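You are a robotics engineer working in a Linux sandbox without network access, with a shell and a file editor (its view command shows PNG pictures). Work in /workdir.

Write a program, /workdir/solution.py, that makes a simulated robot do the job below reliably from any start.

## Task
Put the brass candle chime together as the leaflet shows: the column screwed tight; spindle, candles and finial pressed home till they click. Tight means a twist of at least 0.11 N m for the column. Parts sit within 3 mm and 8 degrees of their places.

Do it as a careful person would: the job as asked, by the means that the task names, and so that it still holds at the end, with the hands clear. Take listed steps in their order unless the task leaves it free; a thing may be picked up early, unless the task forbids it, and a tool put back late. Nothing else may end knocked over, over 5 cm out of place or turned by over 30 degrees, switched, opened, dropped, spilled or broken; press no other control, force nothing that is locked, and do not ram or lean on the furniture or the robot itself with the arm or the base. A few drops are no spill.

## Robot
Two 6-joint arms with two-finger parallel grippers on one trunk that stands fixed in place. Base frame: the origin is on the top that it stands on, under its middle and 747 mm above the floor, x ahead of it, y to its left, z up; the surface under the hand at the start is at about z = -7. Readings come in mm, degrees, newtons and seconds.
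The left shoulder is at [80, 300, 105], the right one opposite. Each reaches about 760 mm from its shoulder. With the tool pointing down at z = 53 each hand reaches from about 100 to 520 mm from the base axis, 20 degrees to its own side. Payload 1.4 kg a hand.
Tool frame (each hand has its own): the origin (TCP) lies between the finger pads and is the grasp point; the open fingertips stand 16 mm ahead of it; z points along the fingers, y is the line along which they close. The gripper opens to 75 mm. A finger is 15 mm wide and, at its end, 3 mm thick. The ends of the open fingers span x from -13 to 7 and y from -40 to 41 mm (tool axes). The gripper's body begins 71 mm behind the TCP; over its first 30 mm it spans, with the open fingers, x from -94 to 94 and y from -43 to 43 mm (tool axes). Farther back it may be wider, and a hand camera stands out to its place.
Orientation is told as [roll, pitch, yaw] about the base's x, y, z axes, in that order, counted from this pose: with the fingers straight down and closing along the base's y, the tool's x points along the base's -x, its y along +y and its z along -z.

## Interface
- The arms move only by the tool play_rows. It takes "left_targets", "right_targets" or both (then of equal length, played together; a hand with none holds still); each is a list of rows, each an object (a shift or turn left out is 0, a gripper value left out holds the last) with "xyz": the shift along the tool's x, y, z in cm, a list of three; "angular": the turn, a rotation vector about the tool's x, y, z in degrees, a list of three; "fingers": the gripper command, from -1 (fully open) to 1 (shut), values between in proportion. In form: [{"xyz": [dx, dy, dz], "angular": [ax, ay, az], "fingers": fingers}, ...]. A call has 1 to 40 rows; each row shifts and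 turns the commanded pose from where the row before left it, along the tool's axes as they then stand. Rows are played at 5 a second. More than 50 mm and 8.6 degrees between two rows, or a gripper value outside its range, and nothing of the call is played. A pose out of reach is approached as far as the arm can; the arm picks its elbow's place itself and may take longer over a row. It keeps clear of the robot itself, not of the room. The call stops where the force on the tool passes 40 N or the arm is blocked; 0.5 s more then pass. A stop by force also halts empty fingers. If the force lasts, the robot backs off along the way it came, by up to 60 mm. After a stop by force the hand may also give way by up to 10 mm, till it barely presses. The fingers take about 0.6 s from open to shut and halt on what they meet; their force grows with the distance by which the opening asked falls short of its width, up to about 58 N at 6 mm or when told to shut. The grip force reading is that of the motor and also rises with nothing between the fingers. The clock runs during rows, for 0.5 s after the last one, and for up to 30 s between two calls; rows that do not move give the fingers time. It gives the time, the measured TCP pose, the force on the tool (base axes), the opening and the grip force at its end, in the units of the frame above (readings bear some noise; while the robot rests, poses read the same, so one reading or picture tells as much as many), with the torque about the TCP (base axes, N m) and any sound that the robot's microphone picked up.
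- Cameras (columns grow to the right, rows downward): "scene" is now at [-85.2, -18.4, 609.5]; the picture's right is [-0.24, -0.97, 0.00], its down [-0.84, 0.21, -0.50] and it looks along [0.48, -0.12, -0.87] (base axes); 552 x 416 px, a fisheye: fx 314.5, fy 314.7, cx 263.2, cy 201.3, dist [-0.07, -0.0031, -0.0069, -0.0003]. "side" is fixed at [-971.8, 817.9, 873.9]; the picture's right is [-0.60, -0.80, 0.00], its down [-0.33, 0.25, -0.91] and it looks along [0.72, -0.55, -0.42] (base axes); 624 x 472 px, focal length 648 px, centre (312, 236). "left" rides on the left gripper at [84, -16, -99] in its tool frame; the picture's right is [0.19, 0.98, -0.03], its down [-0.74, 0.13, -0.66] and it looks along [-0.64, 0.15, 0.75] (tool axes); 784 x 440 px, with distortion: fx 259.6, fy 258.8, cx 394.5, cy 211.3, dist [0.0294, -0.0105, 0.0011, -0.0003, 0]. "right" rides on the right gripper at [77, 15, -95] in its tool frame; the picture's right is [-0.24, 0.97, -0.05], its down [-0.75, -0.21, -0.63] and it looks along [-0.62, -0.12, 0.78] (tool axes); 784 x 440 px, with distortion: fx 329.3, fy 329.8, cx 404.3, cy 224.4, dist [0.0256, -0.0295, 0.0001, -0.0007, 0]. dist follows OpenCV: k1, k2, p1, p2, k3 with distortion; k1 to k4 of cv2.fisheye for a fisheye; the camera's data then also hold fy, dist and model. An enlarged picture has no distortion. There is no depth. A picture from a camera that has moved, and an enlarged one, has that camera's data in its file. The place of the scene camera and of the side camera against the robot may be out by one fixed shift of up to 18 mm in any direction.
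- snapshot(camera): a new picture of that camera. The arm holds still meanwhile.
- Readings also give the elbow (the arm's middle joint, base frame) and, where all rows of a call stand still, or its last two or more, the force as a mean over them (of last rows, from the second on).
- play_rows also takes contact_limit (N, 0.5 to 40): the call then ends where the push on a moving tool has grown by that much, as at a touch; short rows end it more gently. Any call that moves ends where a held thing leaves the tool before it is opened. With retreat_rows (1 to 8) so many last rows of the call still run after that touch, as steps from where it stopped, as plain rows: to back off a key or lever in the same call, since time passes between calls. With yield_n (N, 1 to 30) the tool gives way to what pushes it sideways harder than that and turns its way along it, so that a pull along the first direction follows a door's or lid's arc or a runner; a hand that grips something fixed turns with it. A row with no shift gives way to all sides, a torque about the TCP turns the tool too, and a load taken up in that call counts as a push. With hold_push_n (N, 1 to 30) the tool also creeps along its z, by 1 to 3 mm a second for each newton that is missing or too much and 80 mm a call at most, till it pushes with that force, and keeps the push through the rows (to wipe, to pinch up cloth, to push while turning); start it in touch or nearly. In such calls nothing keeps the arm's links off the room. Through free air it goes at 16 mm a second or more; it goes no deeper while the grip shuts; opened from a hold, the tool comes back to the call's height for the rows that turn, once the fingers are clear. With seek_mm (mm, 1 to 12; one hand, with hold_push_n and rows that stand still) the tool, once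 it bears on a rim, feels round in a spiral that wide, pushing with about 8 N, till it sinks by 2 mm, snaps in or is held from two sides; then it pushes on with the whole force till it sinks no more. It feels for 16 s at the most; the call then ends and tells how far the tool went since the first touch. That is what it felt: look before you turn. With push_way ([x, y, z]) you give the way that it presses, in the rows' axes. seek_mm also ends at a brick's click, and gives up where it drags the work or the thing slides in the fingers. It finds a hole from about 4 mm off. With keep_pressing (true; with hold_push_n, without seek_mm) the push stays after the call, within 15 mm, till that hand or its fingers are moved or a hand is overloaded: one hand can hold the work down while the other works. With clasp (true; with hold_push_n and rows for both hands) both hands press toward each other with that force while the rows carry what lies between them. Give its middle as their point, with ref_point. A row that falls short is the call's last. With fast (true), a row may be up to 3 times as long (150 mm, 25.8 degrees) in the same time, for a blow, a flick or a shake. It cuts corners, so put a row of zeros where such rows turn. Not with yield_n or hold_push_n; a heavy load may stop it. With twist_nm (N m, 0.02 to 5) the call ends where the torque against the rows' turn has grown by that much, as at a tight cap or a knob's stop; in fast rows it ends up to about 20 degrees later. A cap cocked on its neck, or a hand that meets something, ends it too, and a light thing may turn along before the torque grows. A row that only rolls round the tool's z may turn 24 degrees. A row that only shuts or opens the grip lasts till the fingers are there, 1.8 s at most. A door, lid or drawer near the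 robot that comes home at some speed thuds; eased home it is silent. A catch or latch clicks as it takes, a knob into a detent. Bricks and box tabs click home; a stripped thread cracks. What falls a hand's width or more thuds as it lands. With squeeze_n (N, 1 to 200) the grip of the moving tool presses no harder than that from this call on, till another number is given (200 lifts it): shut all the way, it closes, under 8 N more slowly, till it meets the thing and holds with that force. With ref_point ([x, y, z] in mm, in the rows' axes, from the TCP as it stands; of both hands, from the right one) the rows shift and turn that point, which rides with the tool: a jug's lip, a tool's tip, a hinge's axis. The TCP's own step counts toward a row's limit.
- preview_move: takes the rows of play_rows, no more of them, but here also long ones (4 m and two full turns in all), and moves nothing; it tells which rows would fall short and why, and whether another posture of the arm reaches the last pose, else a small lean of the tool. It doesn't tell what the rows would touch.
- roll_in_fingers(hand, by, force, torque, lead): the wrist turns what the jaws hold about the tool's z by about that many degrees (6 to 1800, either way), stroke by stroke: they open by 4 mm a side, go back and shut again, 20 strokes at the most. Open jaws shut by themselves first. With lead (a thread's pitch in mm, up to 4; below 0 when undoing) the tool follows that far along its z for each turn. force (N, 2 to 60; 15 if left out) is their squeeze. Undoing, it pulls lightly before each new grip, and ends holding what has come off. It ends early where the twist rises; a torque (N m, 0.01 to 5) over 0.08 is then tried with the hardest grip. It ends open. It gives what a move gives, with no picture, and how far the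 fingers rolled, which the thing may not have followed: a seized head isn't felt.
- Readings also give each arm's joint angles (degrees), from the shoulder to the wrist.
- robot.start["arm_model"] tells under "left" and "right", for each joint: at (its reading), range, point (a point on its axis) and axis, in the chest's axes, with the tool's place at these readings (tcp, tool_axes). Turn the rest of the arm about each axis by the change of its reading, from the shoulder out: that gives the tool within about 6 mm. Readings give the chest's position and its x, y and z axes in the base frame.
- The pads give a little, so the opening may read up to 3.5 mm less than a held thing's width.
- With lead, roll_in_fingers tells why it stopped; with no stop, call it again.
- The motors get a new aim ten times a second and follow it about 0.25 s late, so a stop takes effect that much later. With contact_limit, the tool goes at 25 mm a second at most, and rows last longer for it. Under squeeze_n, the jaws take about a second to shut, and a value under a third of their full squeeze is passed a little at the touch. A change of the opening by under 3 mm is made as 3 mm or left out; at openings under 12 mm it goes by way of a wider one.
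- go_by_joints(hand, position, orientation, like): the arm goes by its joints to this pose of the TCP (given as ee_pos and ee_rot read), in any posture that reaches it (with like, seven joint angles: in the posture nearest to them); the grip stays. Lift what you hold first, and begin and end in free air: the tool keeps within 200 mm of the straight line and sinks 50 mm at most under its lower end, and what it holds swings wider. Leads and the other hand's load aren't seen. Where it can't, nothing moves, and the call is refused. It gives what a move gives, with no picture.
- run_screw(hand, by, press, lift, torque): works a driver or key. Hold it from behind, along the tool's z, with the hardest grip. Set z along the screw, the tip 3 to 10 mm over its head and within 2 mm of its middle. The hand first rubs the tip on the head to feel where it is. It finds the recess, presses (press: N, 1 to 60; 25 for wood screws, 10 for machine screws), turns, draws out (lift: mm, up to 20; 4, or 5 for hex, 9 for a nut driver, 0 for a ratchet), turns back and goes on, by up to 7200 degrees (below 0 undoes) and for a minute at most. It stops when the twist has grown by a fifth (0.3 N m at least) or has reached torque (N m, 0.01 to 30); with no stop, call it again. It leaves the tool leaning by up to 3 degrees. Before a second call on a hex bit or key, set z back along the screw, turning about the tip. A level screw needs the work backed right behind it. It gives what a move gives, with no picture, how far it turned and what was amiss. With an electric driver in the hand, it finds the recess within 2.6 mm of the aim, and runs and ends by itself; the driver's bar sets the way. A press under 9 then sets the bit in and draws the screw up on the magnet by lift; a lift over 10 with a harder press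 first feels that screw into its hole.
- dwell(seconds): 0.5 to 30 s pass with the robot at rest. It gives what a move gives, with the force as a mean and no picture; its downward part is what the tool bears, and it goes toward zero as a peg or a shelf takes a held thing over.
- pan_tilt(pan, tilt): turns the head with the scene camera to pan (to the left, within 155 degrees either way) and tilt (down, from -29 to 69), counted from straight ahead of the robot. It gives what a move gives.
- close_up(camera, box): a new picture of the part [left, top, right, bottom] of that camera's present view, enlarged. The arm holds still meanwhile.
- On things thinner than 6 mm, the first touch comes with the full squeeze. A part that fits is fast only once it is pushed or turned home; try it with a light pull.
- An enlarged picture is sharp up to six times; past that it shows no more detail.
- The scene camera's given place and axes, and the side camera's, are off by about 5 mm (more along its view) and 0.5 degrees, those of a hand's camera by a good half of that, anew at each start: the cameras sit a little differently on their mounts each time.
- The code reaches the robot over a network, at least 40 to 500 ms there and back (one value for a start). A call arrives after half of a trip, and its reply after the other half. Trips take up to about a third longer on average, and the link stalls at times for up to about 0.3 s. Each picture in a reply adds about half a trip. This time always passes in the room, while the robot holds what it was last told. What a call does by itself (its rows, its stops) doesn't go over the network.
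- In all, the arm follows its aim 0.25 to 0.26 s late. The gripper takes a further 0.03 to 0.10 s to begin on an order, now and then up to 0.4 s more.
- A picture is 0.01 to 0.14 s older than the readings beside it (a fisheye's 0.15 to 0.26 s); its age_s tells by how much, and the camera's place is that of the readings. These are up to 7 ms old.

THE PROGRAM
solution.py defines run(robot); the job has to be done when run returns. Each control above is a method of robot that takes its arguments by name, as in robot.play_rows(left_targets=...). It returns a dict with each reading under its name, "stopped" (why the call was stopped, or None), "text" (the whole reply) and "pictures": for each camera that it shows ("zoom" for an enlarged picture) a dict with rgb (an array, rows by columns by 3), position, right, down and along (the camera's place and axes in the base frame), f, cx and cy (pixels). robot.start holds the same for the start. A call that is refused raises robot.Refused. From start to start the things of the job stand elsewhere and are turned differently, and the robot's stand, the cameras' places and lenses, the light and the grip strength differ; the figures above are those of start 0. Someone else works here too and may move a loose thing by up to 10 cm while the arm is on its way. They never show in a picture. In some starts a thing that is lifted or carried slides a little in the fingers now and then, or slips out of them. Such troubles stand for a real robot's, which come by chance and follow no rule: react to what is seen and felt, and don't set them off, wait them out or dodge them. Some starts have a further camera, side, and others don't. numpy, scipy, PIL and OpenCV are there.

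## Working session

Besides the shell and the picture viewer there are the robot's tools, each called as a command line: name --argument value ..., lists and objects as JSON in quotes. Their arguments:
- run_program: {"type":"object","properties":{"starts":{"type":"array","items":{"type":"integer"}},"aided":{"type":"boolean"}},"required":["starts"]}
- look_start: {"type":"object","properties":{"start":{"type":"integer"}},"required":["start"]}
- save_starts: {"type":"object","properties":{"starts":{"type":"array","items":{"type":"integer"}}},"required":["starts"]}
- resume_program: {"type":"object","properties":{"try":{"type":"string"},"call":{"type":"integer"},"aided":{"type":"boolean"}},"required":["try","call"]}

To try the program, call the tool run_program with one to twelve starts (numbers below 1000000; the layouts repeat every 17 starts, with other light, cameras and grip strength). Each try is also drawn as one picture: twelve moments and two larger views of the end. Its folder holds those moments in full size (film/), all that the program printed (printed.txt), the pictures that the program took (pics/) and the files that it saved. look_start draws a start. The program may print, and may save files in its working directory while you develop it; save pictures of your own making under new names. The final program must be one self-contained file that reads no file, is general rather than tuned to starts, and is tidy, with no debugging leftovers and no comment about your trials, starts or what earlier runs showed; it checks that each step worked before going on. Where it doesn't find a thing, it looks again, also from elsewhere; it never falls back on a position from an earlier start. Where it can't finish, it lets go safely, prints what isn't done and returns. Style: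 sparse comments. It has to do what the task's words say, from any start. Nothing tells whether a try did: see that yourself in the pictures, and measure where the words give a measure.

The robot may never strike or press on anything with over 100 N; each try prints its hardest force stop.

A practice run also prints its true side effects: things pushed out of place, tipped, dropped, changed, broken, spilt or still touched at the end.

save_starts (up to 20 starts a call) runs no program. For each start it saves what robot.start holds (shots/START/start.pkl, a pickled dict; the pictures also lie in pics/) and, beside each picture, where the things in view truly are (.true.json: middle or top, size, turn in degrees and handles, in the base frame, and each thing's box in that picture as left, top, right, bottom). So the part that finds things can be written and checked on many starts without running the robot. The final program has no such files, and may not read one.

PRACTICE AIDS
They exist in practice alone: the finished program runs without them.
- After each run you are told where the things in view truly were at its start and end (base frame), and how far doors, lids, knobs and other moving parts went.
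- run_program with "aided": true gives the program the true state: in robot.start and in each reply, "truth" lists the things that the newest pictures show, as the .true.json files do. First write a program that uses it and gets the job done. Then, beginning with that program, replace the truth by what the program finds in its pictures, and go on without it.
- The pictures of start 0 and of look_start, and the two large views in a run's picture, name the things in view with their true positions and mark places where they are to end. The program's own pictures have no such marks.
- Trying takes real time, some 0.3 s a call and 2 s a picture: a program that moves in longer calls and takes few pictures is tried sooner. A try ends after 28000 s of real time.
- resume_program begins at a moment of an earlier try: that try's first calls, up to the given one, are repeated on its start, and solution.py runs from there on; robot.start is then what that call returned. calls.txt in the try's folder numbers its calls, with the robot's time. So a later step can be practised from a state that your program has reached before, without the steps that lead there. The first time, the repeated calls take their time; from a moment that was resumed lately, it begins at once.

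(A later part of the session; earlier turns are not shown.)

```bash
cd /workdir; cat src/d_view.py src/e_belief.py
```

```text
from c_parts import *  # DEV


# ---------------------------------------------------------------- pictures

WAYS = 8


def ramp(value, low, high):
    return np.clip((value - low) / (high - low), 0, 1)


def camera_pose(picture):
    axes = np.column_stack([picture[key] for key in ('right', 'down', 'along')])
    return pose(Rotation.from_matrix(axes).as_matrix(), picture['position'])


def way_of(normals):
    return np.round(np.arctan2(normals[..., 1], normals[..., 0]) * WAYS / math.pi).astype(int) % WAYS


class Lens:
    """Where directions fall in a camera's plain, distorted picture."""

    def __init__(self, picture):
        self.f = np.array([picture['f'], picture.get('fy', picture['f'])])
        self.centre = np.array([picture['cx'], picture['cy']])
        self.size = np.array(picture['rgb'].shape[1::-1])
        self.fisheye = picture.get('model') == 'fisheye'
        self.k = np.r_[1, list(picture.get('dist', ()))[:4 if self.fisheye else 2]][::-1]

    def pixels(self, points):
        flat = points[..., :2] / np.maximum(points[..., 2:], 1e-3)
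        r = norm(flat, axis=-1, keepdims=True) + 1e-9
        bent = np.arctan(r) if self.fisheye else r
        return self.centre + self.f * flat / r * bent * np.polyval(self.k, np.minimum(bent, 1.4) ** 2)

    def shows(self, points, border=0):
        uv = self.pixels(points)
        return ((uv > border) & (uv < self.size - border)).all(-1) & (points[..., 2] > 20)


class View:
    """An enlarged picture, good for as long as its camera stands still."""

    def __init__(self, camera, rgb, f, centre):
        self.camera, self.rgb, self.f, self.centre = camera, np.ascontiguousarray(rgb), f, np.array(centre)
        self.size = np.array(rgb.shape[1::-1])

    def pixels(self, local):
        return self.centre + self.f * local[..., :2] / np.maximum(local[..., 2:], 1)

    def project(self, points):
        return self.pixels(apply(inv(self.camera.pose()), points))

    def inside(self, uv, border=3):
        return ((uv > border) & (uv < self.size - 1 - border)).all(-1)

    def colour_at(self, colour, points):
        """How much the picture looks like that material at each point; NaN outside it."""
        uv = self.project(points)
        u, v = np.moveaxis(uv.clip(0, self.size - 1).round().astype(int), -1, 0)
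        return np.where(self.inside(uv), self.colours[colour][v, u], np.nan)

    @cached_property
    def smooth(self):
        return cv2.GaussianBlur(self.rgb.astype(np.float32), (0, 0), 0.9)

    @cached_property
    def slopes(self):
        return [cv2.Sobel(self.smooth, -1, *order, scale=1 / 8) for order in ((1, 0), (0, 1))]

    @cached_property
    def grain(self):
        return 0.6 + float(np.percentile(norm(self.slopes[0][::5, ::5], axis=2), 40))

    @cached_property
    def edge_distance(self):
        """For each of WAYS edge directions, every pixel's distance to the nearest such edge."""
        gx, gy = self.slopes
        found = cv2.Canny((8 * gx).astype(np.int16), (8 * gy).astype(np.int16), 10 * self.grain, 20 * self.grain,
                          L2gradient=True)
        v, u = np.nonzero(found)
        a, b = gx[v, u], gy[v, u]
        way = np.arctan2(2 * (a * b).sum(1), (a * a - b * b).sum(1)) * WAYS / (2 * math.pi)
        maps = np.empty((WAYS, *found.shape), np.uint8)
        for k in range(WAYS):
            alike = abs((way - k + WAYS / 2) % WAYS - WAYS / 2) < 0.85
            free = np.ones(found.shape, np.uint8)
            free[v[alike], u[alike]] = 0
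            maps[k] = cv2.convertScaleAbs(cv2.distanceTransform(free, cv2.DIST_L2, 3))
        return maps

    @cached_property
    def colours(self):
        """How much each pixel looks like each material, from 0 to 1."""
        r, g, b = np.moveaxis(np.log(self.smooth + 8), 2, 0)
        yellow, red = g - b, r - g
        return {
            'brass': ramp(yellow, 0.28, 0.5) * ramp(red, 0.75, 0.55),
            'red': ramp(red, 0.5, 0.8) * ramp(yellow, 0.55, 0.35),
            'wood': ramp(yellow, 0.04, 0.12) * ramp(yellow, 0.55, 0.42) * ramp(red, -0.08, 0) * ramp(g, 4.5, 4.8),
            'grey': ramp(abs(r - b), 0.25, 0.12) * ramp(abs(red), 0.3, 0.15) * ramp(g, 4.1, 4.5)}

    def edges_across(self, uv, normals, reach):
        """The strongest edges along each normal: their offsets in pixels and how sure they are."""
        steps = np.arange(-math.ceil(reach) - 1, math.ceil(reach) + 2)
        grid = (uv[:, None] + steps[:, None] * normals[:, None]).astype(np.float32)
        aside = (1.5 * normals[:, None, ::-1] * (1, -1)).astype(np.float32)
        gx, gy = [sum(cv2.remap(g, grid + k * aside, None, cv2.INTER_LINEAR) for k in (-1, 0, 1)) / 3
                  for g in self.slopes]
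        nx, ny = normals.T[:, :, None, None].astype(np.float32)
        across, along = norm(gx * nx + gy * ny, axis=2), norm(gx * ny - gy * nx, axis=2)
        before, here, after = across[:, :-2], across[:, 1:-1], across[:, 2:]
        peak = (here >= before) & (here > after) & (here > 2.5 * along[:, 1:-1])
        strength = np.maximum(here - self.grain, 0) * peak
        offsets = steps[1:-1] + np.clip(0.5 * (after - before) / np.maximum(2 * here - before - after, 1e-6), -1, 1)
        best = np.argsort(-strength, axis=1)[:, :5]
        strength = np.take_along_axis(strength, best, 1)
        return np.take_along_axis(offsets, best, 1), strength / (strength + 3 * self.grain)
from d_view import *  # DEV


# ---------------------------------------------------------------- what is believed about cameras, arms and things

def spread(shift, turn):
    """Standard deviations of a pose, from millimetres and degrees (one value or three each)."""
    return np.r_[np.ones(3) * shift, np.ones(3) * turn * RAD]


def twist_basis(R, p):
    """Maps a shift and a turn about p, in the axes R, to a twist about the base frame's origin."""
    return np.block([[R, np.cross(p, R.T).T], [np.zeros((3, 3)), R]])


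class Belief:
    """One Kalman filter over all estimates, six numbers each."""

    def __init__(self):
        self.estimates, self.cov = [], np.zeros((0, 0))

    def save(self):
        return [e.value for e in self.estimates], self.cov.copy()

    def restore(self, saved, step=None):
        self.cov = saved[1].copy()
        for e, value in zip(self.estimates, saved[0]):
            if step is None or not step[e.at].any():
                e.value = value
            else:
                e.value = nudged(value, step[e.at]) if value.ndim == 2 else value + step[e.at]

    def observe(self, J, misses, sigma):
        gain = np.linalg.solve(J @ self.cov @ J.T + np.eye(len(J)) * np.square(sigma), J @ self.cov).T
        self.cov = self.cov - gain @ J @ self.cov
        self.restore(self.save(), gain @ misses)

    def twist(self, *terms):
        J = np.zeros((6, len(self.cov)))
        for estimate, columns in terms:
            J[:, estimate.at] = columns
        return J


class Estimate:
    def __init__(self, belief, value, sigma):
        self.belief, self.at = belief, slice(len(belief.cov), len(belief.cov) + 6)
        belief.estimates.append(self)
        belief.cov = np.pad(belief.cov, (0, 6))
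        self.reset(value, sigma)

    def reset(self, value, sigma):
        self.value = value
        self.loosen(sigma, keep=0)

    def loosen(self, sigma, keep=1):
        cov, keep = self.belief.cov, np.ones(6) * keep
        cov[self.at] *= keep[:, None]
        cov[:, self.at] *= keep
        cov[self.at, self.at] += np.diag(np.square(sigma))


class Placed:
    """A pose that is estimated, either in the base frame or in the tool frame of its carrier."""

    def __init__(self, belief, T, sigma, carrier=None, pivot=(0, 0, 0)):
        self.belief, self.estimate = belief, Estimate(belief, T, sigma)
        self.carrier, self.pivot = carrier, np.array(pivot, float)

    def put(self, T, sigma, carrier=None, pivot=None):
        self.carrier = carrier
        self.pivot = self.pivot if pivot is None else np.array(pivot, float)
        T = T @ pose(p=self.pivot)
        self.estimate.reset(inv(carrier.pose()) @ T if carrier else T, sigma)

    def local(self):
        return self.estimate.value @ pose(p=-self.pivot)

    def pose(self):
        return self.carrier.pose() @ self.local() if self.carrier else self.local()

    def twist(self):
        if not self.carrier:
            return self.belief.twist((self.estimate, twist_basis(np.eye(3), self.estimate.value[:3, 3])))
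        tool = self.carrier.pose()
        own = twist_basis(tool[:3, :3], apply(tool, self.estimate.value[:3, 3]))
        return self.carrier.twist() + self.belief.twist((self.estimate, own))


class Camera(Placed):
    def __init__(self, belief, name, picture, T, sigma, carrier=None):
        super().__init__(belief, T, sigma, carrier)
        self.name, self.lens = name, Lens(picture)


class Body(Placed):
    def __init__(self, belief, kind):
        super().__init__(belief, np.eye(4), spread(1, 1), pivot=kind.shape.middle)
        self.kind, self.shape, self.found = kind, kind.shape, False
        self.riders, self.seat, self.secure = [], None, False

    @property
    def fitted(self):
        return isinstance(self.carrier, Body)

    @property
    def known(self):
        return self.carrier.found if self.fitted else self.found

    def freedom(self, shift):
        """Standard deviations for a slip of about that many millimetres; what is flat stays flat."""
        sigma = spread(shift, shift / self.shape.radius / RAD)
        return sigma * (1, 1, 0, 0, 0, 1) if self.kind.flat else sigma

    def point(self, height):
        return apply(self.pose(), height * UP)

    def middle(self):
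        return apply(self.pose(), self.shape.middle)

    def axis(self):
        return self.pose()[:3, 2]

    def skin(self):
        return apply(self.pose(), self.shape.skin)


def unhidden(points, eye, solids):
    seen = np.ones(len(points), bool)
    for shape, T in solids:
        back = inv(T)
        seen[seen] = ~shape.hides(apply(back, points[seen]), apply(back, eye))
    return seen


class Trace:
    """The outline of one body, as one view would show it at the pose T."""

    def __init__(self, view, body, T, solids, most=260):
        self.view, self.body, self.support = view, body, 0.0
        eye = view.camera.pose()[:3, 3]
        points, tangents, normals, rim = body.shape.outline(apply(inv(T), eye))
        keep = np.flatnonzero(view.inside(view.project(apply(T, points))))
        self.share = len(keep) / max(len(points), 1)
        if len(keep) > most:
            keep = keep[np.random.default_rng(0).permutation(len(keep))[:most]]
        solids = [*solids, *((rider.shape, T @ rider.local()) for rider in body.riders)]
        seen = unhidden(apply(T, points[keep] + 0.3 * normals[keep]), eye, solids)
        self.share *= seen.mean() if len(keep) else 0
        keep = keep[seen]
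        self.points, self.tangents, self.normals, self.rim = points[keep], tangents[keep], normals[keep], rim[keep]
        self.scale = view.f / max(apply(inv(view.camera.pose()) @ T, body.shape.middle)[2], 40)

    def __len__(self):
        return len(self.points)

    def pixels(self, T):
        M = inv(self.view.camera.pose()) @ T
        uv = self.view.pixels(apply(M, self.points))
        along = unit(self.view.pixels(apply(M, self.points + 0.1 * self.tangents)) - uv)
        return uv, along[:, ::-1] * (1, -1)

    def likeness(self, T):
        """How well the picture has the body's colour within the outline and lacks it outside."""
        middle = self.body.shape.middle
        rings = [middle + size * (self.points - middle) for size in (0.65, 1.8)]
        inner, outer = np.nan_to_num(self.view.colour_at(self.body.kind.colour, apply(T, rings))).mean(1)
        return inner * (1 - 0.9 * outer)

    def aim_at(self, T):
        self.anchors, self.across = self.pixels(T)
        self.offsets, self.sure = np.zeros((len(self), 1)), np.ones((len(self), 1))

    def seek_edges(self, reach):
        self.anchors, self.across = self.pixels(self.body.pose())
        self.offsets, self.sure = self.view.edges_across(self.anchors, self.across, reach)

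    def equations(self, blur, gate):
        """Normal equations for the body's twist against the camera's."""
        camera = self.view.camera.pose()
        world = apply(self.body.pose(), self.points)
        local = apply(inv(camera), world)
        misses = self.offsets - ((self.view.pixels(local) - self.anchors) * self.across).sum(1)[:, None]
        weights = self.sure * np.exp(-0.5 * (misses / (gate * (1 + 0.05 * self.scale))) ** 2)
        total = weights.sum(1) + 1e-9
        self.hits = ((abs(misses) < 1 + 0.08 * self.scale) & (self.sure > 0.1)).any(1)
        self.support = np.average(self.hits, weights=0.4 + 0.6 * self.rim)
        depth = np.maximum(local[:, 2:], 1)
        slope = np.column_stack([self.across, -(self.across * local[:, :2] / depth).sum(1)]) * self.view.f / depth
        slope = slope @ camera[:3, :3].T
        rows = np.hstack([slope, np.cross(world, slope)])
        # Neighbouring edge points err together, so a whole outline counts as 25 points at most.
        weight = total / (total + 0.15) / max(len(self) / 25, 3) / (blur ** 2 + (0.06 * self.scale) ** 2)
        return rows.T @ (rows * weight[:, None]), rows.T @ (weight * (weights * misses).sum(1) / total)


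def fit(belief, traces, guesses=None, reach=6):
    """Updates the belief so that the traces lie on edges; guesses tell where to begin."""
    saved, step = belief.save(), np.zeros(len(belief.cov))

    def improve(blur, gate):
        J = np.vstack([t.body.twist() - t.view.camera.twist() for t in traces])
        parts = [t.equations(blur, gate) for t in traces]
        H, b = block_diag(*[p[0] for p in parts]), np.concatenate([p[1] for p in parts])
        PJ = saved[1] @ J.T
        gain = np.linalg.solve((np.eye(len(J)) + H @ J @ PJ).T, PJ.T).T
        step[:] = gain @ (b + H @ (J @ step))
        belief.restore(saved, step)
        return gain, H @ PJ.T

    if guesses:
        for t in traces:
            t.aim_at(guesses.get(t.body, t.body.pose()))
            t.sure *= t.body in guesses
        for _ in range(3):
            improve(1, 1e4)
    for gates in ((reach / 2, reach / 3, reach / 4), (1.5, 1.2, 0.9), (0.7, 0.7)):
        for t in traces:
            t.seek_edges(2.5 * gates[0] * (1 + 0.05 * t.scale) + 1)
        for gate in gates:
            gain, rest = improve(0.6 * gate, gate)
    cov = saved[1] - gain @ rest
    belief.cov = (cov + cov.T) / 2


def edge_score(traces, poses, tolerance):
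    """For each pose, the share of outline points that lie within about tolerance mm of a like edge."""
    total, count = 0, 0
    for t in traces:
        every = len(t) // 110 + 1
        M = (inv(t.view.camera.pose()) @ poses)[:, :3].astype(np.float32)
        x, y, z = np.moveaxis(M[:, :, :3] @ t.points[::every].T.astype(np.float32) + M[:, :, 3:], 1, 0)
        z = np.float32(t.view.f) / np.maximum(z, 1)
        u = (x * z + np.float32(t.view.centre[0] + 0.5)).astype(int).clip(0, t.view.size[0] - 1)
        v = (y * z + np.float32(t.view.centre[1] + 0.5)).astype(int).clip(0, t.view.size[1] - 1)
        distance = t.view.edge_distance[way_of(t.pixels(poses[0])[1][::every]), v, u]
        total = total + np.maximum(1 - distance / (1.5 + tolerance * t.scale), 0).sum(1)
        count += distance.shape[1]
    return total / count


def search(traces, T, cov, rng, count=1200):
    """The pose near T that best suits the edges; cov spreads the middle's shift and turn, in base axes."""
    shape = traces[0].body.shape
    middle, root = apply(T, shape.middle), np.linalg.cholesky(cov + 1e-9 * np.eye(6))
    wide = math.sqrt(np.trace(cov[:3, :3]) / 3 + np.trace(cov[3:, 3:]) * shape.radius ** 2 / 12)
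    steps = np.zeros((1, 6))
    for shrink, keep in ((1.2, 60), (0.45, 30), (0.2, 12), (0.1, 5), (0.04, 1)):
        fresh = steps[rng.integers(len(steps), size=count)] + shrink * rng.normal(size=(count, 6)) @ root.T
        steps = np.vstack([steps, fresh])
        turns = Rotation.from_rotvec(steps[:, 3:]).as_matrix()
        poses = np.tile(T, (len(steps), 1, 1))
        poses[:, :3, :3] = turns @ T[:3, :3]
        poses[:, :3, 3] = middle + steps[:, :3] + turns @ (T[:3, 3] - middle)
        score = edge_score(traces, poses, 0.7 * shrink * wide) - 0.002 * (np.linalg.solve(root, steps.T) ** 2).sum(0)
        best = np.argsort(-score)[:keep]
        steps, count = steps[best], max(count * 2 // 3, 200)
    return poses[best[0]], score[best[0]]
```

```bash
cd /workdir && cat src/f_arm.py src/g_space.py src/h_find.py
```

```text
from e_belief import *  # DEV
import dev  # DEV


# ---------------------------------------------------------------- the arms

HOME = np.array([0, -20, 0, 72, 0, 0.0])


class Setback(Exception):
    """A step went wrong and may be tried again."""


def chain(root, q):
    """The frames of the six links and of the tool, for one posture or many."""
    frames, q = [root], np.asarray(q)
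    for k, (shift, axis) in enumerate(JOINTS):
        step = spin(axis, q[..., k])
        step[..., :3, 3] = shift
        frames.append(frames[-1] @ step)
    return frames[1:] + [frames[-1] @ FLANGE]


def posture(root, T):
    """The elbow-up joint angles for one tool pose or many; NaN where out of reach."""
    W = inv(root) @ T @ inv(FLANGE)
    swivel = np.arctan2(W[..., 1, 3], W[..., 0, 3])
    W = spin(2, -swivel / RAD) @ W
    pitch = np.arctan2(-W[..., 0, 0], -W[..., 2, 0]) + math.pi / 2
    side, roll = np.arcsin(np.clip(W[..., 1, 0], -1, 1)), np.arctan2(-W[..., 1, 2], W[..., 1, 1])
    upper, fore, wrist = JOINTS[2][0][2], norm(JOINTS[3][0]), JOINTS[4][0][0]
    out, up = W[..., 0, 3] - JOINTS[1][0][0] - wrist * np.cos(pitch), W[..., 2, 3] + wrist * np.sin(pitch)
    cos = (out ** 2 + up ** 2 - upper ** 2 - fore ** 2) / (2 * upper * fore)
    bend = np.arccos(np.where(abs(cos) < 1, cos, np.nan))
    shoulder = np.arctan2(out, up) - np.arctan2(fore * np.sin(bend), upper + fore * cos)
    elbow = bend - math.atan2(JOINTS[3][0][0], JOINTS[3][0][2])
    return np.stack([swivel, shoulder, elbow, pitch - shoulder - elbow, side, roll], -1) / RAD


def joint_twists(frames):
    """The twist that one radian of each joint gives, as columns."""
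    axes = np.array([T[:3, axis] for T, (_, axis) in zip(frames, JOINTS)])
    return np.hstack([np.cross([T[:3, 3] for T in frames[:6]], axes), axes]).T


def gravity_torques(q):
    frames = chain(np.eye(4), q)
    weights = -9.81 * MASSES[:, None] * UP
    loads = np.hstack([weights, np.cross([apply(T, c) for T, c in zip(frames, MASS_CENTRES)], weights)])
    return (np.cumsum(loads[::-1], axis=0)[::-1] * joint_twists(frames).T).sum(1) / 1000


def torques_from(q, lift, point):
    """The joint torques from an upward force at a point of the tool frame."""
    frames = chain(np.eye(4), q)
    point = frames[-1][..., :3, :] @ (*point, 1)
    levers = [np.cross(T[..., :3, axis], point - T[..., :3, 3])[..., 2] for T, (_, axis) in zip(frames, JOINTS)]
    return lift * np.stack(levers, -1) / 1000


class Arm:
    """One arm: its readings, the errors that lie between them and its true pose, and its moves."""
    USED = [0, 1, 3, 4, 5, 6]
    PLAY = np.array([0.2, 0.2, 0.25, 0.3, 0.25, 0.2])
    SHIVER = np.linspace(1, 0, 11) * (-1) ** np.arange(11)
    LASH = np.array([0, 0.25, 0.1, 0.1, 0.08, 0])

    def __init__(self, link, belief, side):
        self.link, self.belief, self.side = link, belief, side
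        start, model = link.reading, link.reading['arm_model'][side]
        self.inward = 1 if side == 'right' else -1
        signs, zeros = np.array([self.inward, 1, 1, 1, -self.inward, self.inward]), np.array([0, 0, 90, 0, 90, 0])
        self.low, self.high = np.sort((np.array(model['range'])[self.USED].T - zeros) * signs, axis=0)
        self.low[2] = max(self.low[2], -62)
        chest = np.round(start['chest position'])
        self.mount = pose(p=chest + [*model['point'][0][:2], model['point'][1][2]])
        self.root = Estimate(belief, self.mount @ spin(1, -1.1), spread((15, 8, 6), (0.3, 0.5, 1)))
        self.bias = Estimate(belief, np.zeros(6), [0.1, 0.5, 0.4, 3.5, 3, 3])
        self.flex = Estimate(belief, np.array([0, 0.03, 0.05, 0.28, 0.45, 0.28]), [0.01, 0.01, 0.01, 0.05, 0.1, 0.1])
        self.play = Estimate(belief, np.zeros(6), self.PLAY)
        self.q, self.held, self.cached, self.calibrated = None, None, None, False
        self.trim, self.refused = np.zeros(6), []
        self.parked = HOME + (-80 * self.inward, 20, -12, 0, 0, 0)
        self.read()
        self.aim = self.reported
        picture = start['pictures'][side]
        eye = self.given_eye = inv(pose(frame(*model['tool_axes'][::-2]), chest + model['tcp'])) @ camera_pose(picture)
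        self.camera = Camera(belief, side, picture, eye, spread(3, 0.4), self)
        behind = apply(eye, (0, 0, -16))
        self.palm = Shape(blocks=[PALM_BLOCK, apply(eye, box((-13, 13), (-13, 13), (-29, -3))),
                                  drum((-30, 0, -122), behind, 6)])
        self.links = [Shape(blocks=blocks) for blocks in LINK_BLOCKS]
        self.fingers = [Shape(blocks=[b * (1, way, 1) for b in FINGER_BLOCKS]) for way in (1, -1)]
        self.jaws = Body(belief, OPEN_JAWS)
        self.jaws.put(self.pose(), spread((0.7, 0.1, 0.7), 0.1), self)
        # The errors largely cancel in the position at which the hand starts.
        J = np.linalg.solve(twist_basis(np.eye(3), self.reported[:3, 3]), self.twist())
        belief.observe(J[:3], offset(self.reported, self.pose())[:3], 2)

    def read(self):
        reading = self.link.reading
        turn = Rotation.from_euler('xyz', reading[self.side + '_ee_rot'], degrees=True).as_matrix()
        self.opening = reading[self.side + '_grip_width']
        self.force, self.moment = (np.array(reading[self.side + name]) for name in ('_contact_force', '_moment'))
        self.stands_at(pose(turn * (-1, 1, -1), reading[self.side + '_ee_pos']))

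    def stands_at(self, reported):
        before, q = self.q, posture(self.mount, reported)
        self.q, self.reported, self.torques, self.cached = q, reported, gravity_torques(q) + self.burden(q), None
        if before is not None:
            self.shake(abs(q - before).max() / 50 + np.eye(6)[0] * min(abs(q - before)[0], 0.5))

    def shake(self, amount):
        """Lets the estimate of the play in the gears fade. Cramped postures are modelled less well."""
        keep, cramped = np.exp(-np.asarray(amount)), 1 - self.state()[3]
        self.play.value = self.play.value * keep
        self.play.loosen(self.PLAY * (1 + 5 * cramped) * np.sqrt(1 - keep ** 2), keep)

    def burden(self, q, push=0):
        """The joint torques from the load's weight, less the force with which it is pushed down."""
        if not self.held:
            return np.zeros(6)
        return torques_from(q, push - self.held.kind.weight, apply(self.held.local(), self.held.shape.middle))

    def error(self, torques):
        return self.bias.value + self.flex.value * torques + self.LASH * np.tanh(torques / 0.03) + self.play.value

    def rerooted(self, q, root):
        """The posture that puts the tool where q would from that root, as far as a few degrees allow."""
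        change = np.nan_to_num(self.solve(chain(root, q)[-1]) - q)
        share = 7.6 / np.maximum(abs(change).max(-1, keepdims=True), 7.6)
        return q + share * change, share

    def state(self):
        values = [e.value for e in (self.root, self.bias, self.flex, self.play)]
        if self.cached is None or any(a is not b for a, b in zip(values, self.cached[0])):
            q, share = self.rerooted(self.q, self.root.value)
            q = q + self.error(self.torques)
            frames = chain(self.mount, q)
            self.cached = values, q, frames, joint_twists(frames) * RAD, share
        return self.cached[1:]

    def angles(self):
        return self.state()[0]

    def frames(self):
        return self.state()[1]

    def pose(self):
        return self.frames()[-1]

    def twist(self):
        joints = self.state()[2]
        return self.belief.twist((self.root, twist_basis(np.eye(3), self.root.value[:3, 3])),
                                 (self.bias, joints), (self.play, joints), (self.flex, joints * self.torques))

    def tool_at(self, q):
        return chain(self.mount, q)[-1]

    def solve(self, T):
        return posture(self.mount, T)

    def reading_for(self, q, torques):
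        """What the joints read when the arm truly stands at q."""
        return self.rerooted(q - self.error(torques), self.mount @ inv(self.root.value) @ self.mount)[0]

    def slack(self, q):
        """Degrees left to the nearest joint limit, true or read; below 0 for what can't be reached."""
        read = self.reading_for(q, self.torques)
        left = np.minimum(np.minimum(q, read) - self.low, self.high - np.maximum(q, read))
        return np.nan_to_num(left.min(-1), nan=-99)

    def awkward(self, q):
        """A cost for postures that are cramped, stretched, near a limit or like one that fell short."""
        wrist = norm(chain(self.mount, q)[4][..., :2, 3] - self.mount[:2, 3], axis=-1)
        return (3 * ramp(wrist, 190, 60) + 2 * ramp(q[..., 2], -25, -62) + ramp(self.slack(q), 8, 1)
                + 2 * ramp(abs(q[..., 4]), 55, 90) + sum(8 * ramp(norm(q - bad, axis=-1), 25, 0) for bad in self.refused))

    def solids(self, frames=None, opening=None):
        frames = frames or self.frames()
        half = (self.opening if opening is None else opening) / 2
        fingers = [(shape, frames[-1] @ pose(p=way * half * Y)) for shape, way in zip(self.fingers, (1, -1))]
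        return [*zip(self.links, frames), (self.palm, frames[-1]), *fingers]

    def command_for(self, q, push):
        """The pose to command so that the arm truly stands at q and pushes down with that force."""
        burden = self.burden(q, push)
        q = self.reading_for(q, gravity_torques(q) + burden) - burden / STIFFNESS
        return self.tool_at(np.clip(q, self.low + 0.3, self.high - 0.3))

    def commands_through(self, postures, push):
        """Commanded poses, a row apart, that lead the arm through these true postures."""
        aims = [self.aim]
        for q, force in zip(postures, np.ones(len(postures)) * push):
            gap = offset(goal := self.command_for(q, force), aims[-1])
            pieces = int(max(norm(gap[:3]) / 48, norm(gap[3:]) / RAD / 8.3)) + 1
            aims += [nudged(aims[-1], gap * k / pieces) for k in range(1, pieces)] + [goal]
        return aims[1:]

    def play_rows(self, aims, **fingers):
        steps = [inv(a) @ b for a, b in itertools.pairwise([self.aim, *aims])]
        rows = [{'xyz': (T[:3, 3] / 10).tolist(), 'angular': (rotvec(T[:3, :3]) / RAD).tolist()} for T in steps]
        reply = self.link.call('play_rows', **{self.side + '_targets': [fingers] * bool(fingers) + rows})
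        if reply['stopped']:
            self.aim = self.reported
            raise Setback(f'the {self.side} arm was {reply["stopped"]}')
        short = re.search(r'out of reach.*?rows? (\d+)', reply['text'])
        self.aim = aims[int(short[1]) - 1 if short and not fingers else -1]
        if short and not fingers:
            self.refused.append(self.angles())
            raise Setback(f'the {self.side} arm fell short')

    def follow(self, postures, push=0):
        if np.isnan(postures).any():
            raise Setback(f'the {self.side} arm cannot reach there')
        aims = self.commands_through(postures, push)
        for k in range(0, len(aims), 40):
            self.play_rows(aims[k:k + 40])

    def glide(self, T, step=10):
        """Leads the tool straight to T."""
        self.follow(self.solve(np.array([*line(self.pose(), T, step), T])) + self.trim)

    def ease(self, T, within):
        """Glides to T, and on by as much as friction holds the tool back."""
        for _ in range(3):
            self.glide(T, 6)
            if norm(offset(self.pose(), T)[:3]) < within:
                break
            self.trim = np.clip(self.trim + 0.8 * (self.solve(T) - self.angles()), -3, 3)

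    def settle(self, T, within, tries=5):
        """Brings the tool to T; a fading shiver frees the joints from their friction."""
        goal = self.solve(T)
        for gain in [1, 0.7, 0.5, 0.4, 0.3, 0.3, 0.3][:tries]:
            way = self.solve(line(self.pose(), T, 10))
            self.follow(np.vstack([way, goal + np.outer(self.SHIVER, (1, 1, -1, 1, 1, 1))]) + self.trim)
            self.trim = np.clip(self.trim + gain * (goal - self.angles()), -4, 4)
            dev.log('   settle', offset(self.pose(), T)[:3], self.trim)  # DEV
            if norm(offset(self.pose(), T)[:3] * (1, 1, 0.4)) < within:
                break

    def open_to(self, opening):
        self.play_rows([self.aim], fingers=float(np.clip(1 - 2 * opening / FULL_OPENING, -1, 1)))


class Link:
    """Passes calls on to the robot and keeps its newest readings."""

    def __init__(self, robot):
        self.robot, self.reading, self.arms, self.clicks = robot, robot.start, [], 0

    def call(self, name, **arguments):
        try:
            reply = getattr(self.robot, name)(**arguments)
        except self.robot.Refused as refusal:
            raise Setback(f'{name} was refused: {refusal}') from None
        self.clicks += any(sound in str(reply.get('heard')) for sound in ('snap', 'click'))
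        if 'left_ee_pos' in reply:
            self.reading = reply
            for arm in self.arms:
                arm.read()
        return reply

    def enlarge(self, camera, corners):
        picture = self.call('close_up', camera=camera.name, box=[float(c) for c in corners])['pictures']['zoom']
        if camera.carrier:
            camera.carrier.stands_at(camera_pose(picture) @ inv(camera.carrier.given_eye))
        return View(camera, picture['rgb'], picture['f'], (picture['cx'] - 0.5, picture['cy'] - 0.5))

    def view(self, camera, points, margin):
        """A picture of these points and margin mm around them; None if they are out of the camera's sight."""
        local = apply(inv(camera.pose()), points)
        local = local[camera.lens.shows(local)]
        if len(local) < 0.2 * len(points):
            return None
        uv = camera.lens.pixels(np.vstack([local + margin * d for d in (X, -X, Y, -Y)]))
        middle, half = (uv.max(0) + uv.min(0)) / 2, np.maximum(np.ptp(uv, axis=0) / 2, camera.lens.size / 16)
        return self.enlarge(camera, np.clip([middle - half, middle + half], 0, camera.lens.size - 1).ravel())
from f_arm import *  # DEV


# ---------------------------------------------------------------- keeping clear

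LEVERS = np.array([7, 6.5, 5.5, 4, 3, 2.4])     # mm that the hand's parts go for a degree of each joint
FAR, TIGHT, NIMBLE = 30, 5, 3


def travel(a, b):
    return norm((b - a) * LEVERS, axis=-1)


class Space:
    """What one arm has to keep clear of. It may touch the target with its fingers, and mates with its load."""

    def __init__(self, cell, arm, target=None, mates=(), alone=False, beside=()):
        self.cell, self.arm, self.opening = cell, arm, arm.opening
        self.load = arm.held and apply(arm.held.local(), arm.held.shape.skin)
        self.target = target and target.skin()
        other = cell.other(arm)
        postures = [other.parked if alone else other.angles(), *beside]
        solids = [solid for q in postures for solid in other.solids(chain(other.mount, q))]
        clouds = [(apply(T, shape.skin), 22, None) for shape, T in solids]
        clouds += [(FIXED.skin, 4, None), (GUARDED.skin, 2, None), (cell.clutter, 0, None)]
        clouds += [(b.skin(), 8 * (b.kind is LEAFLET), b) for b in cell.bodies
                   if b.known and b not in (target, arm.held)]
        self.points = np.vstack([c[0] for c in clouds])
        self.margins = np.concatenate([np.full(len(c[0]), c[1]) for c in clouds])
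        self.foreign = np.concatenate([np.full(len(c[0]), c[2] not in mates) for c in clouds])
        self.columns = np.ascontiguousarray(self.points.T)

    @cached_property
    def tree(self):
        return cKDTree(self.points[self.foreign])

    def load_clearance(self, points):
        distance, index = self.tree.query(points, distance_upper_bound=2 * FAR)
        near = np.isfinite(distance)
        return (distance[near] - self.margins[self.foreign][index[near]]).min(initial=FAR)

    def clearance(self, q, nimble=1):
        """The least room round the arm in mm, up to FAR; that round fingers and load counts nimble times."""
        if self.arm.slack(q) < 0.5:
            return -FAR
        frames = chain(self.arm.mount, q)
        solids = self.arm.solids(frames, self.opening)
        corners = [apply(T, shape.corners) for shape, T in solids]
        rooms = np.full(len(solids) + 1, float(FAR))
        for k, ((shape, T), points) in list(enumerate(zip(solids, corners)))[1:]:
            low, high = points.min(0)[:, None] - FAR, points.max(0)[:, None] + FAR
            near = ((self.columns > low) & (self.columns < high)).all(0)
            if near.any():
                rooms[k] = (shape.distance(apply(inv(T), self.points[near])) - self.margins[near]).min()
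            if low[2] < FAR:
                rooms[k] = min(rooms[k], (points[:, 2] - self.cell.floor(points)).min())
            if self.target is not None and k >= len(solids) - 3:
                rooms[k] = min(rooms[k], shape.distance(apply(inv(T), self.target)).min() + 2)
        hand = np.vstack(corners[-3:])
        if self.load is not None:
            load = apply(frames[-1], self.load)
            rooms[-1] = min(self.load_clearance(load), (load[:, 2] - self.cell.floor(load)).min() + 3 * (nimble - 1))
            hand = np.vstack([hand, load[::4]])
        rooms[-3:] *= nimble
        return min(FAR, *rooms, *(shape.distance(apply(inv(T), hand)).min() - 6 for shape, T in solids[:3]))

    def cheapest(self, paths, extra=0, bound=math.inf):
        """The cost and index of the best of these short paths of tool poses; no index if none is under the bound."""
        q, best = self.arm.solve(paths), None
        costs = np.where(self.arm.slack(q).min(1) > 2, self.arm.awkward(q).max(1) + extra, math.inf)
        for k in np.argsort(costs):
            cost = costs[k]
            for angles in q[k]:
                if cost < bound:
                    room = self.clearance(angles, NIMBLE)
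                    cost = max(cost, costs[k] + 30 / room - 30 / FAR) if room > TIGHT else math.inf
            if cost < bound:
                bound, best = cost, k
        return bound, best

    def above(self, q):
        """Postures with the tool higher up, leaning outward where it has to."""
        T = self.arm.tool_at(q)
        sideways = np.cross(heading(q[0]), UP)
        for rise, back in ((35, 0), (80, 0), (140, 0), (200, 30), (60, 60)):
            shift = rise * UP - back * heading(q[0])
            tries = self.arm.solve(np.array([nudged(T, np.r_[shift, sideways * a * RAD]) for a in range(0, 60, 8)]))
            yield from tries[self.arm.slack(tries) > 3][:1]

    def route(self, start, goal):
        """Postures that lead from start to goal by clear, straight steps of the joints; None if there are none."""
        ends = [(q, min((room := self.clearance(q)) - 1.5, 0.7 * room)) for q in (start, goal)]

        def free(q):
            return self.clearance(q) > min(14, *(room + 0.06 * max(travel(q, end) - 40, 0) for end, room in ends))

        def open_between(a, b):
            steps = np.linspace(a, b, int(travel(a, b) / 16) + 3)[1:-1]
            return all(map(free, steps[len(steps) // 2::4])) and all(map(free, steps))

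        if self.clearance(goal) < 0:
            return None
        if open_between(start, goal):
            return [start, goal]
        seeds = [*self.above(start), *self.above(goal)]
        seeds += [HOME + q * (1, 0, 0, 0, keep, 1) for q in np.linspace(start, goal, 3) for keep in (0, 1)]
        nodes, checked = [start, goal, *filter(free, seeds)], {}
        for scatter in (8, 15, 25, 35):
            cost = travel(np.array(nodes)[:, None], np.array(nodes)) + 20
            for _ in range(60):
                for (i, j), passable in checked.items():
                    cost[i, j] = cost[j, i] = cost[i, j] * passable
                came, way = dijkstra(cost, indices=1, return_predecessors=True)[1], [0]
                while came[way[-1]] >= 0:
                    way.append(came[way[-1]])
                if len(way) == 1:
                    break
                for i, j in map(sorted, zip(way, way[1:])):
                    if (i, j) not in checked:
                        checked[i, j] = open_between(nodes[i], nodes[j])
                    if not checked[i, j]:
                        break
                else:
                    return [nodes[i] for i in way]
            nodes += filter(free, [q + self.cell.rng.normal(0, scatter, 6) for q in seeds + 4 * [start, goal]])
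        return None


def paced(way, stride=42):
    """Postures along a route, one for each row, easing in and out."""
    marks = np.r_[0, np.cumsum([max(travel(a, b), 5.2 * abs(b - a).max()) + 1e-6 for a, b in zip(way, way[1:])])]
    count = int(marks[-1] / stride) + 4
    speed = np.minimum(np.minimum(np.arange(count), np.arange(count)[::-1]) + 0.6, 3.2)
    places = np.cumsum(speed) / speed.sum() * marks[-1]
    return np.column_stack([np.interp(places, marks, joint) for joint in np.transpose(way)])
from g_space import *  # DEV
import dev  # DEV


# ---------------------------------------------------------------- finding things anywhere in a picture

def table_grid(step, z):
    return np.stack(np.meshgrid(np.arange(-90, 760, step), np.arange(-760, 760, step), [z]), -1)[:, :, 0]


def seed_places(view, kind, height, step, covered):
    """Places at that height round which the picture has more of the kind's colour than near by."""
    grid = table_grid(step, height)
    colour = view.colour_at(kind.colour, grid)
    likely = colour > 0
    colour[likely] *= ~covered(grid[likely])
    width = round(np.median(np.ptp(kind.shape.cage, axis=0)) * 0.8 / step) | 1
    amount = ndimage.uniform_filter(np.nan_to_num(colour), width)
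    return grid[amount > np.maximum(0.2, 0.6 * ndimage.maximum_filter(amount, width))]


def likely_poses(view, body, table, solids, tilts, covered, rng):
    """The most likely distinct poses of the body in this view, best first."""
    kind, shape, rough = body.kind, body.shape, []
    step = max(3, shape.radius / 20)
    for tilt in tilts:
        attitudes, odds = kind.attitudes(tilt), 1 if tilt == kind.rests[0] else 0.82
        height = shape.middle[2] if kind.flat else BOARD_Z / 2 - apply(attitudes[0], shape.skin)[:, 2].min()
        seeds = seed_places(view, kind, table + height, step, covered)
        patches = np.floor(seeds[:, :2] / (70 + shape.radius)) @ (1, 100)
        for patch in np.unique(patches):
            places = seeds[patches == patch]
            for attitude in attitudes:
                poses = np.tile(attitude, (len(places) + 1, 1, 1))
                poses[:, :3, 3] += [places.mean(0), *places]
                trace = Trace(view, body, poses[0], (), 100)
                if trace.share > 0.3:
                    scores = edge_score([trace], poses, 1.5 * step)
                    T = poses[scores.argmax()]
                    rough.append((scores.max() * (0.4 + trace.likeness(T)) * (1 + trace.share) * odds, odds, T))
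    tried, found = [], []
    for _, odds, T in sorted(rough, key=lambda entry: -entry[0]):
        mark = np.r_[apply(T, shape.middle) / (0.4 * shape.radius), T[:3, 2] * 2, T[:3, 0] * 3 * bool(kind.period)]
        if len(tried) < 10 and all(norm(mark - other) > 1 for other in tried):
            tried.append(mark)
            doubt = np.diag(spread((step, step, 3), (kind.lean(T) + 0.5, kind.lean(T) + 0.5, 200 / shape.radius)) ** 2)
            for scale in (1, 0.15):
                trace = Trace(view, body, T, solids)
                if len(trace) < 20 or trace.share < 0.3:
                    break
                T, score = search([trace], T, scale * doubt, rng, 700)
            else:
                found.append((odds * score * min(0.45 + trace.likeness(T), 1) * min(0.4 + trace.share, 1), T))
    return sorted(found, key=lambda pair: -pair[0])
```

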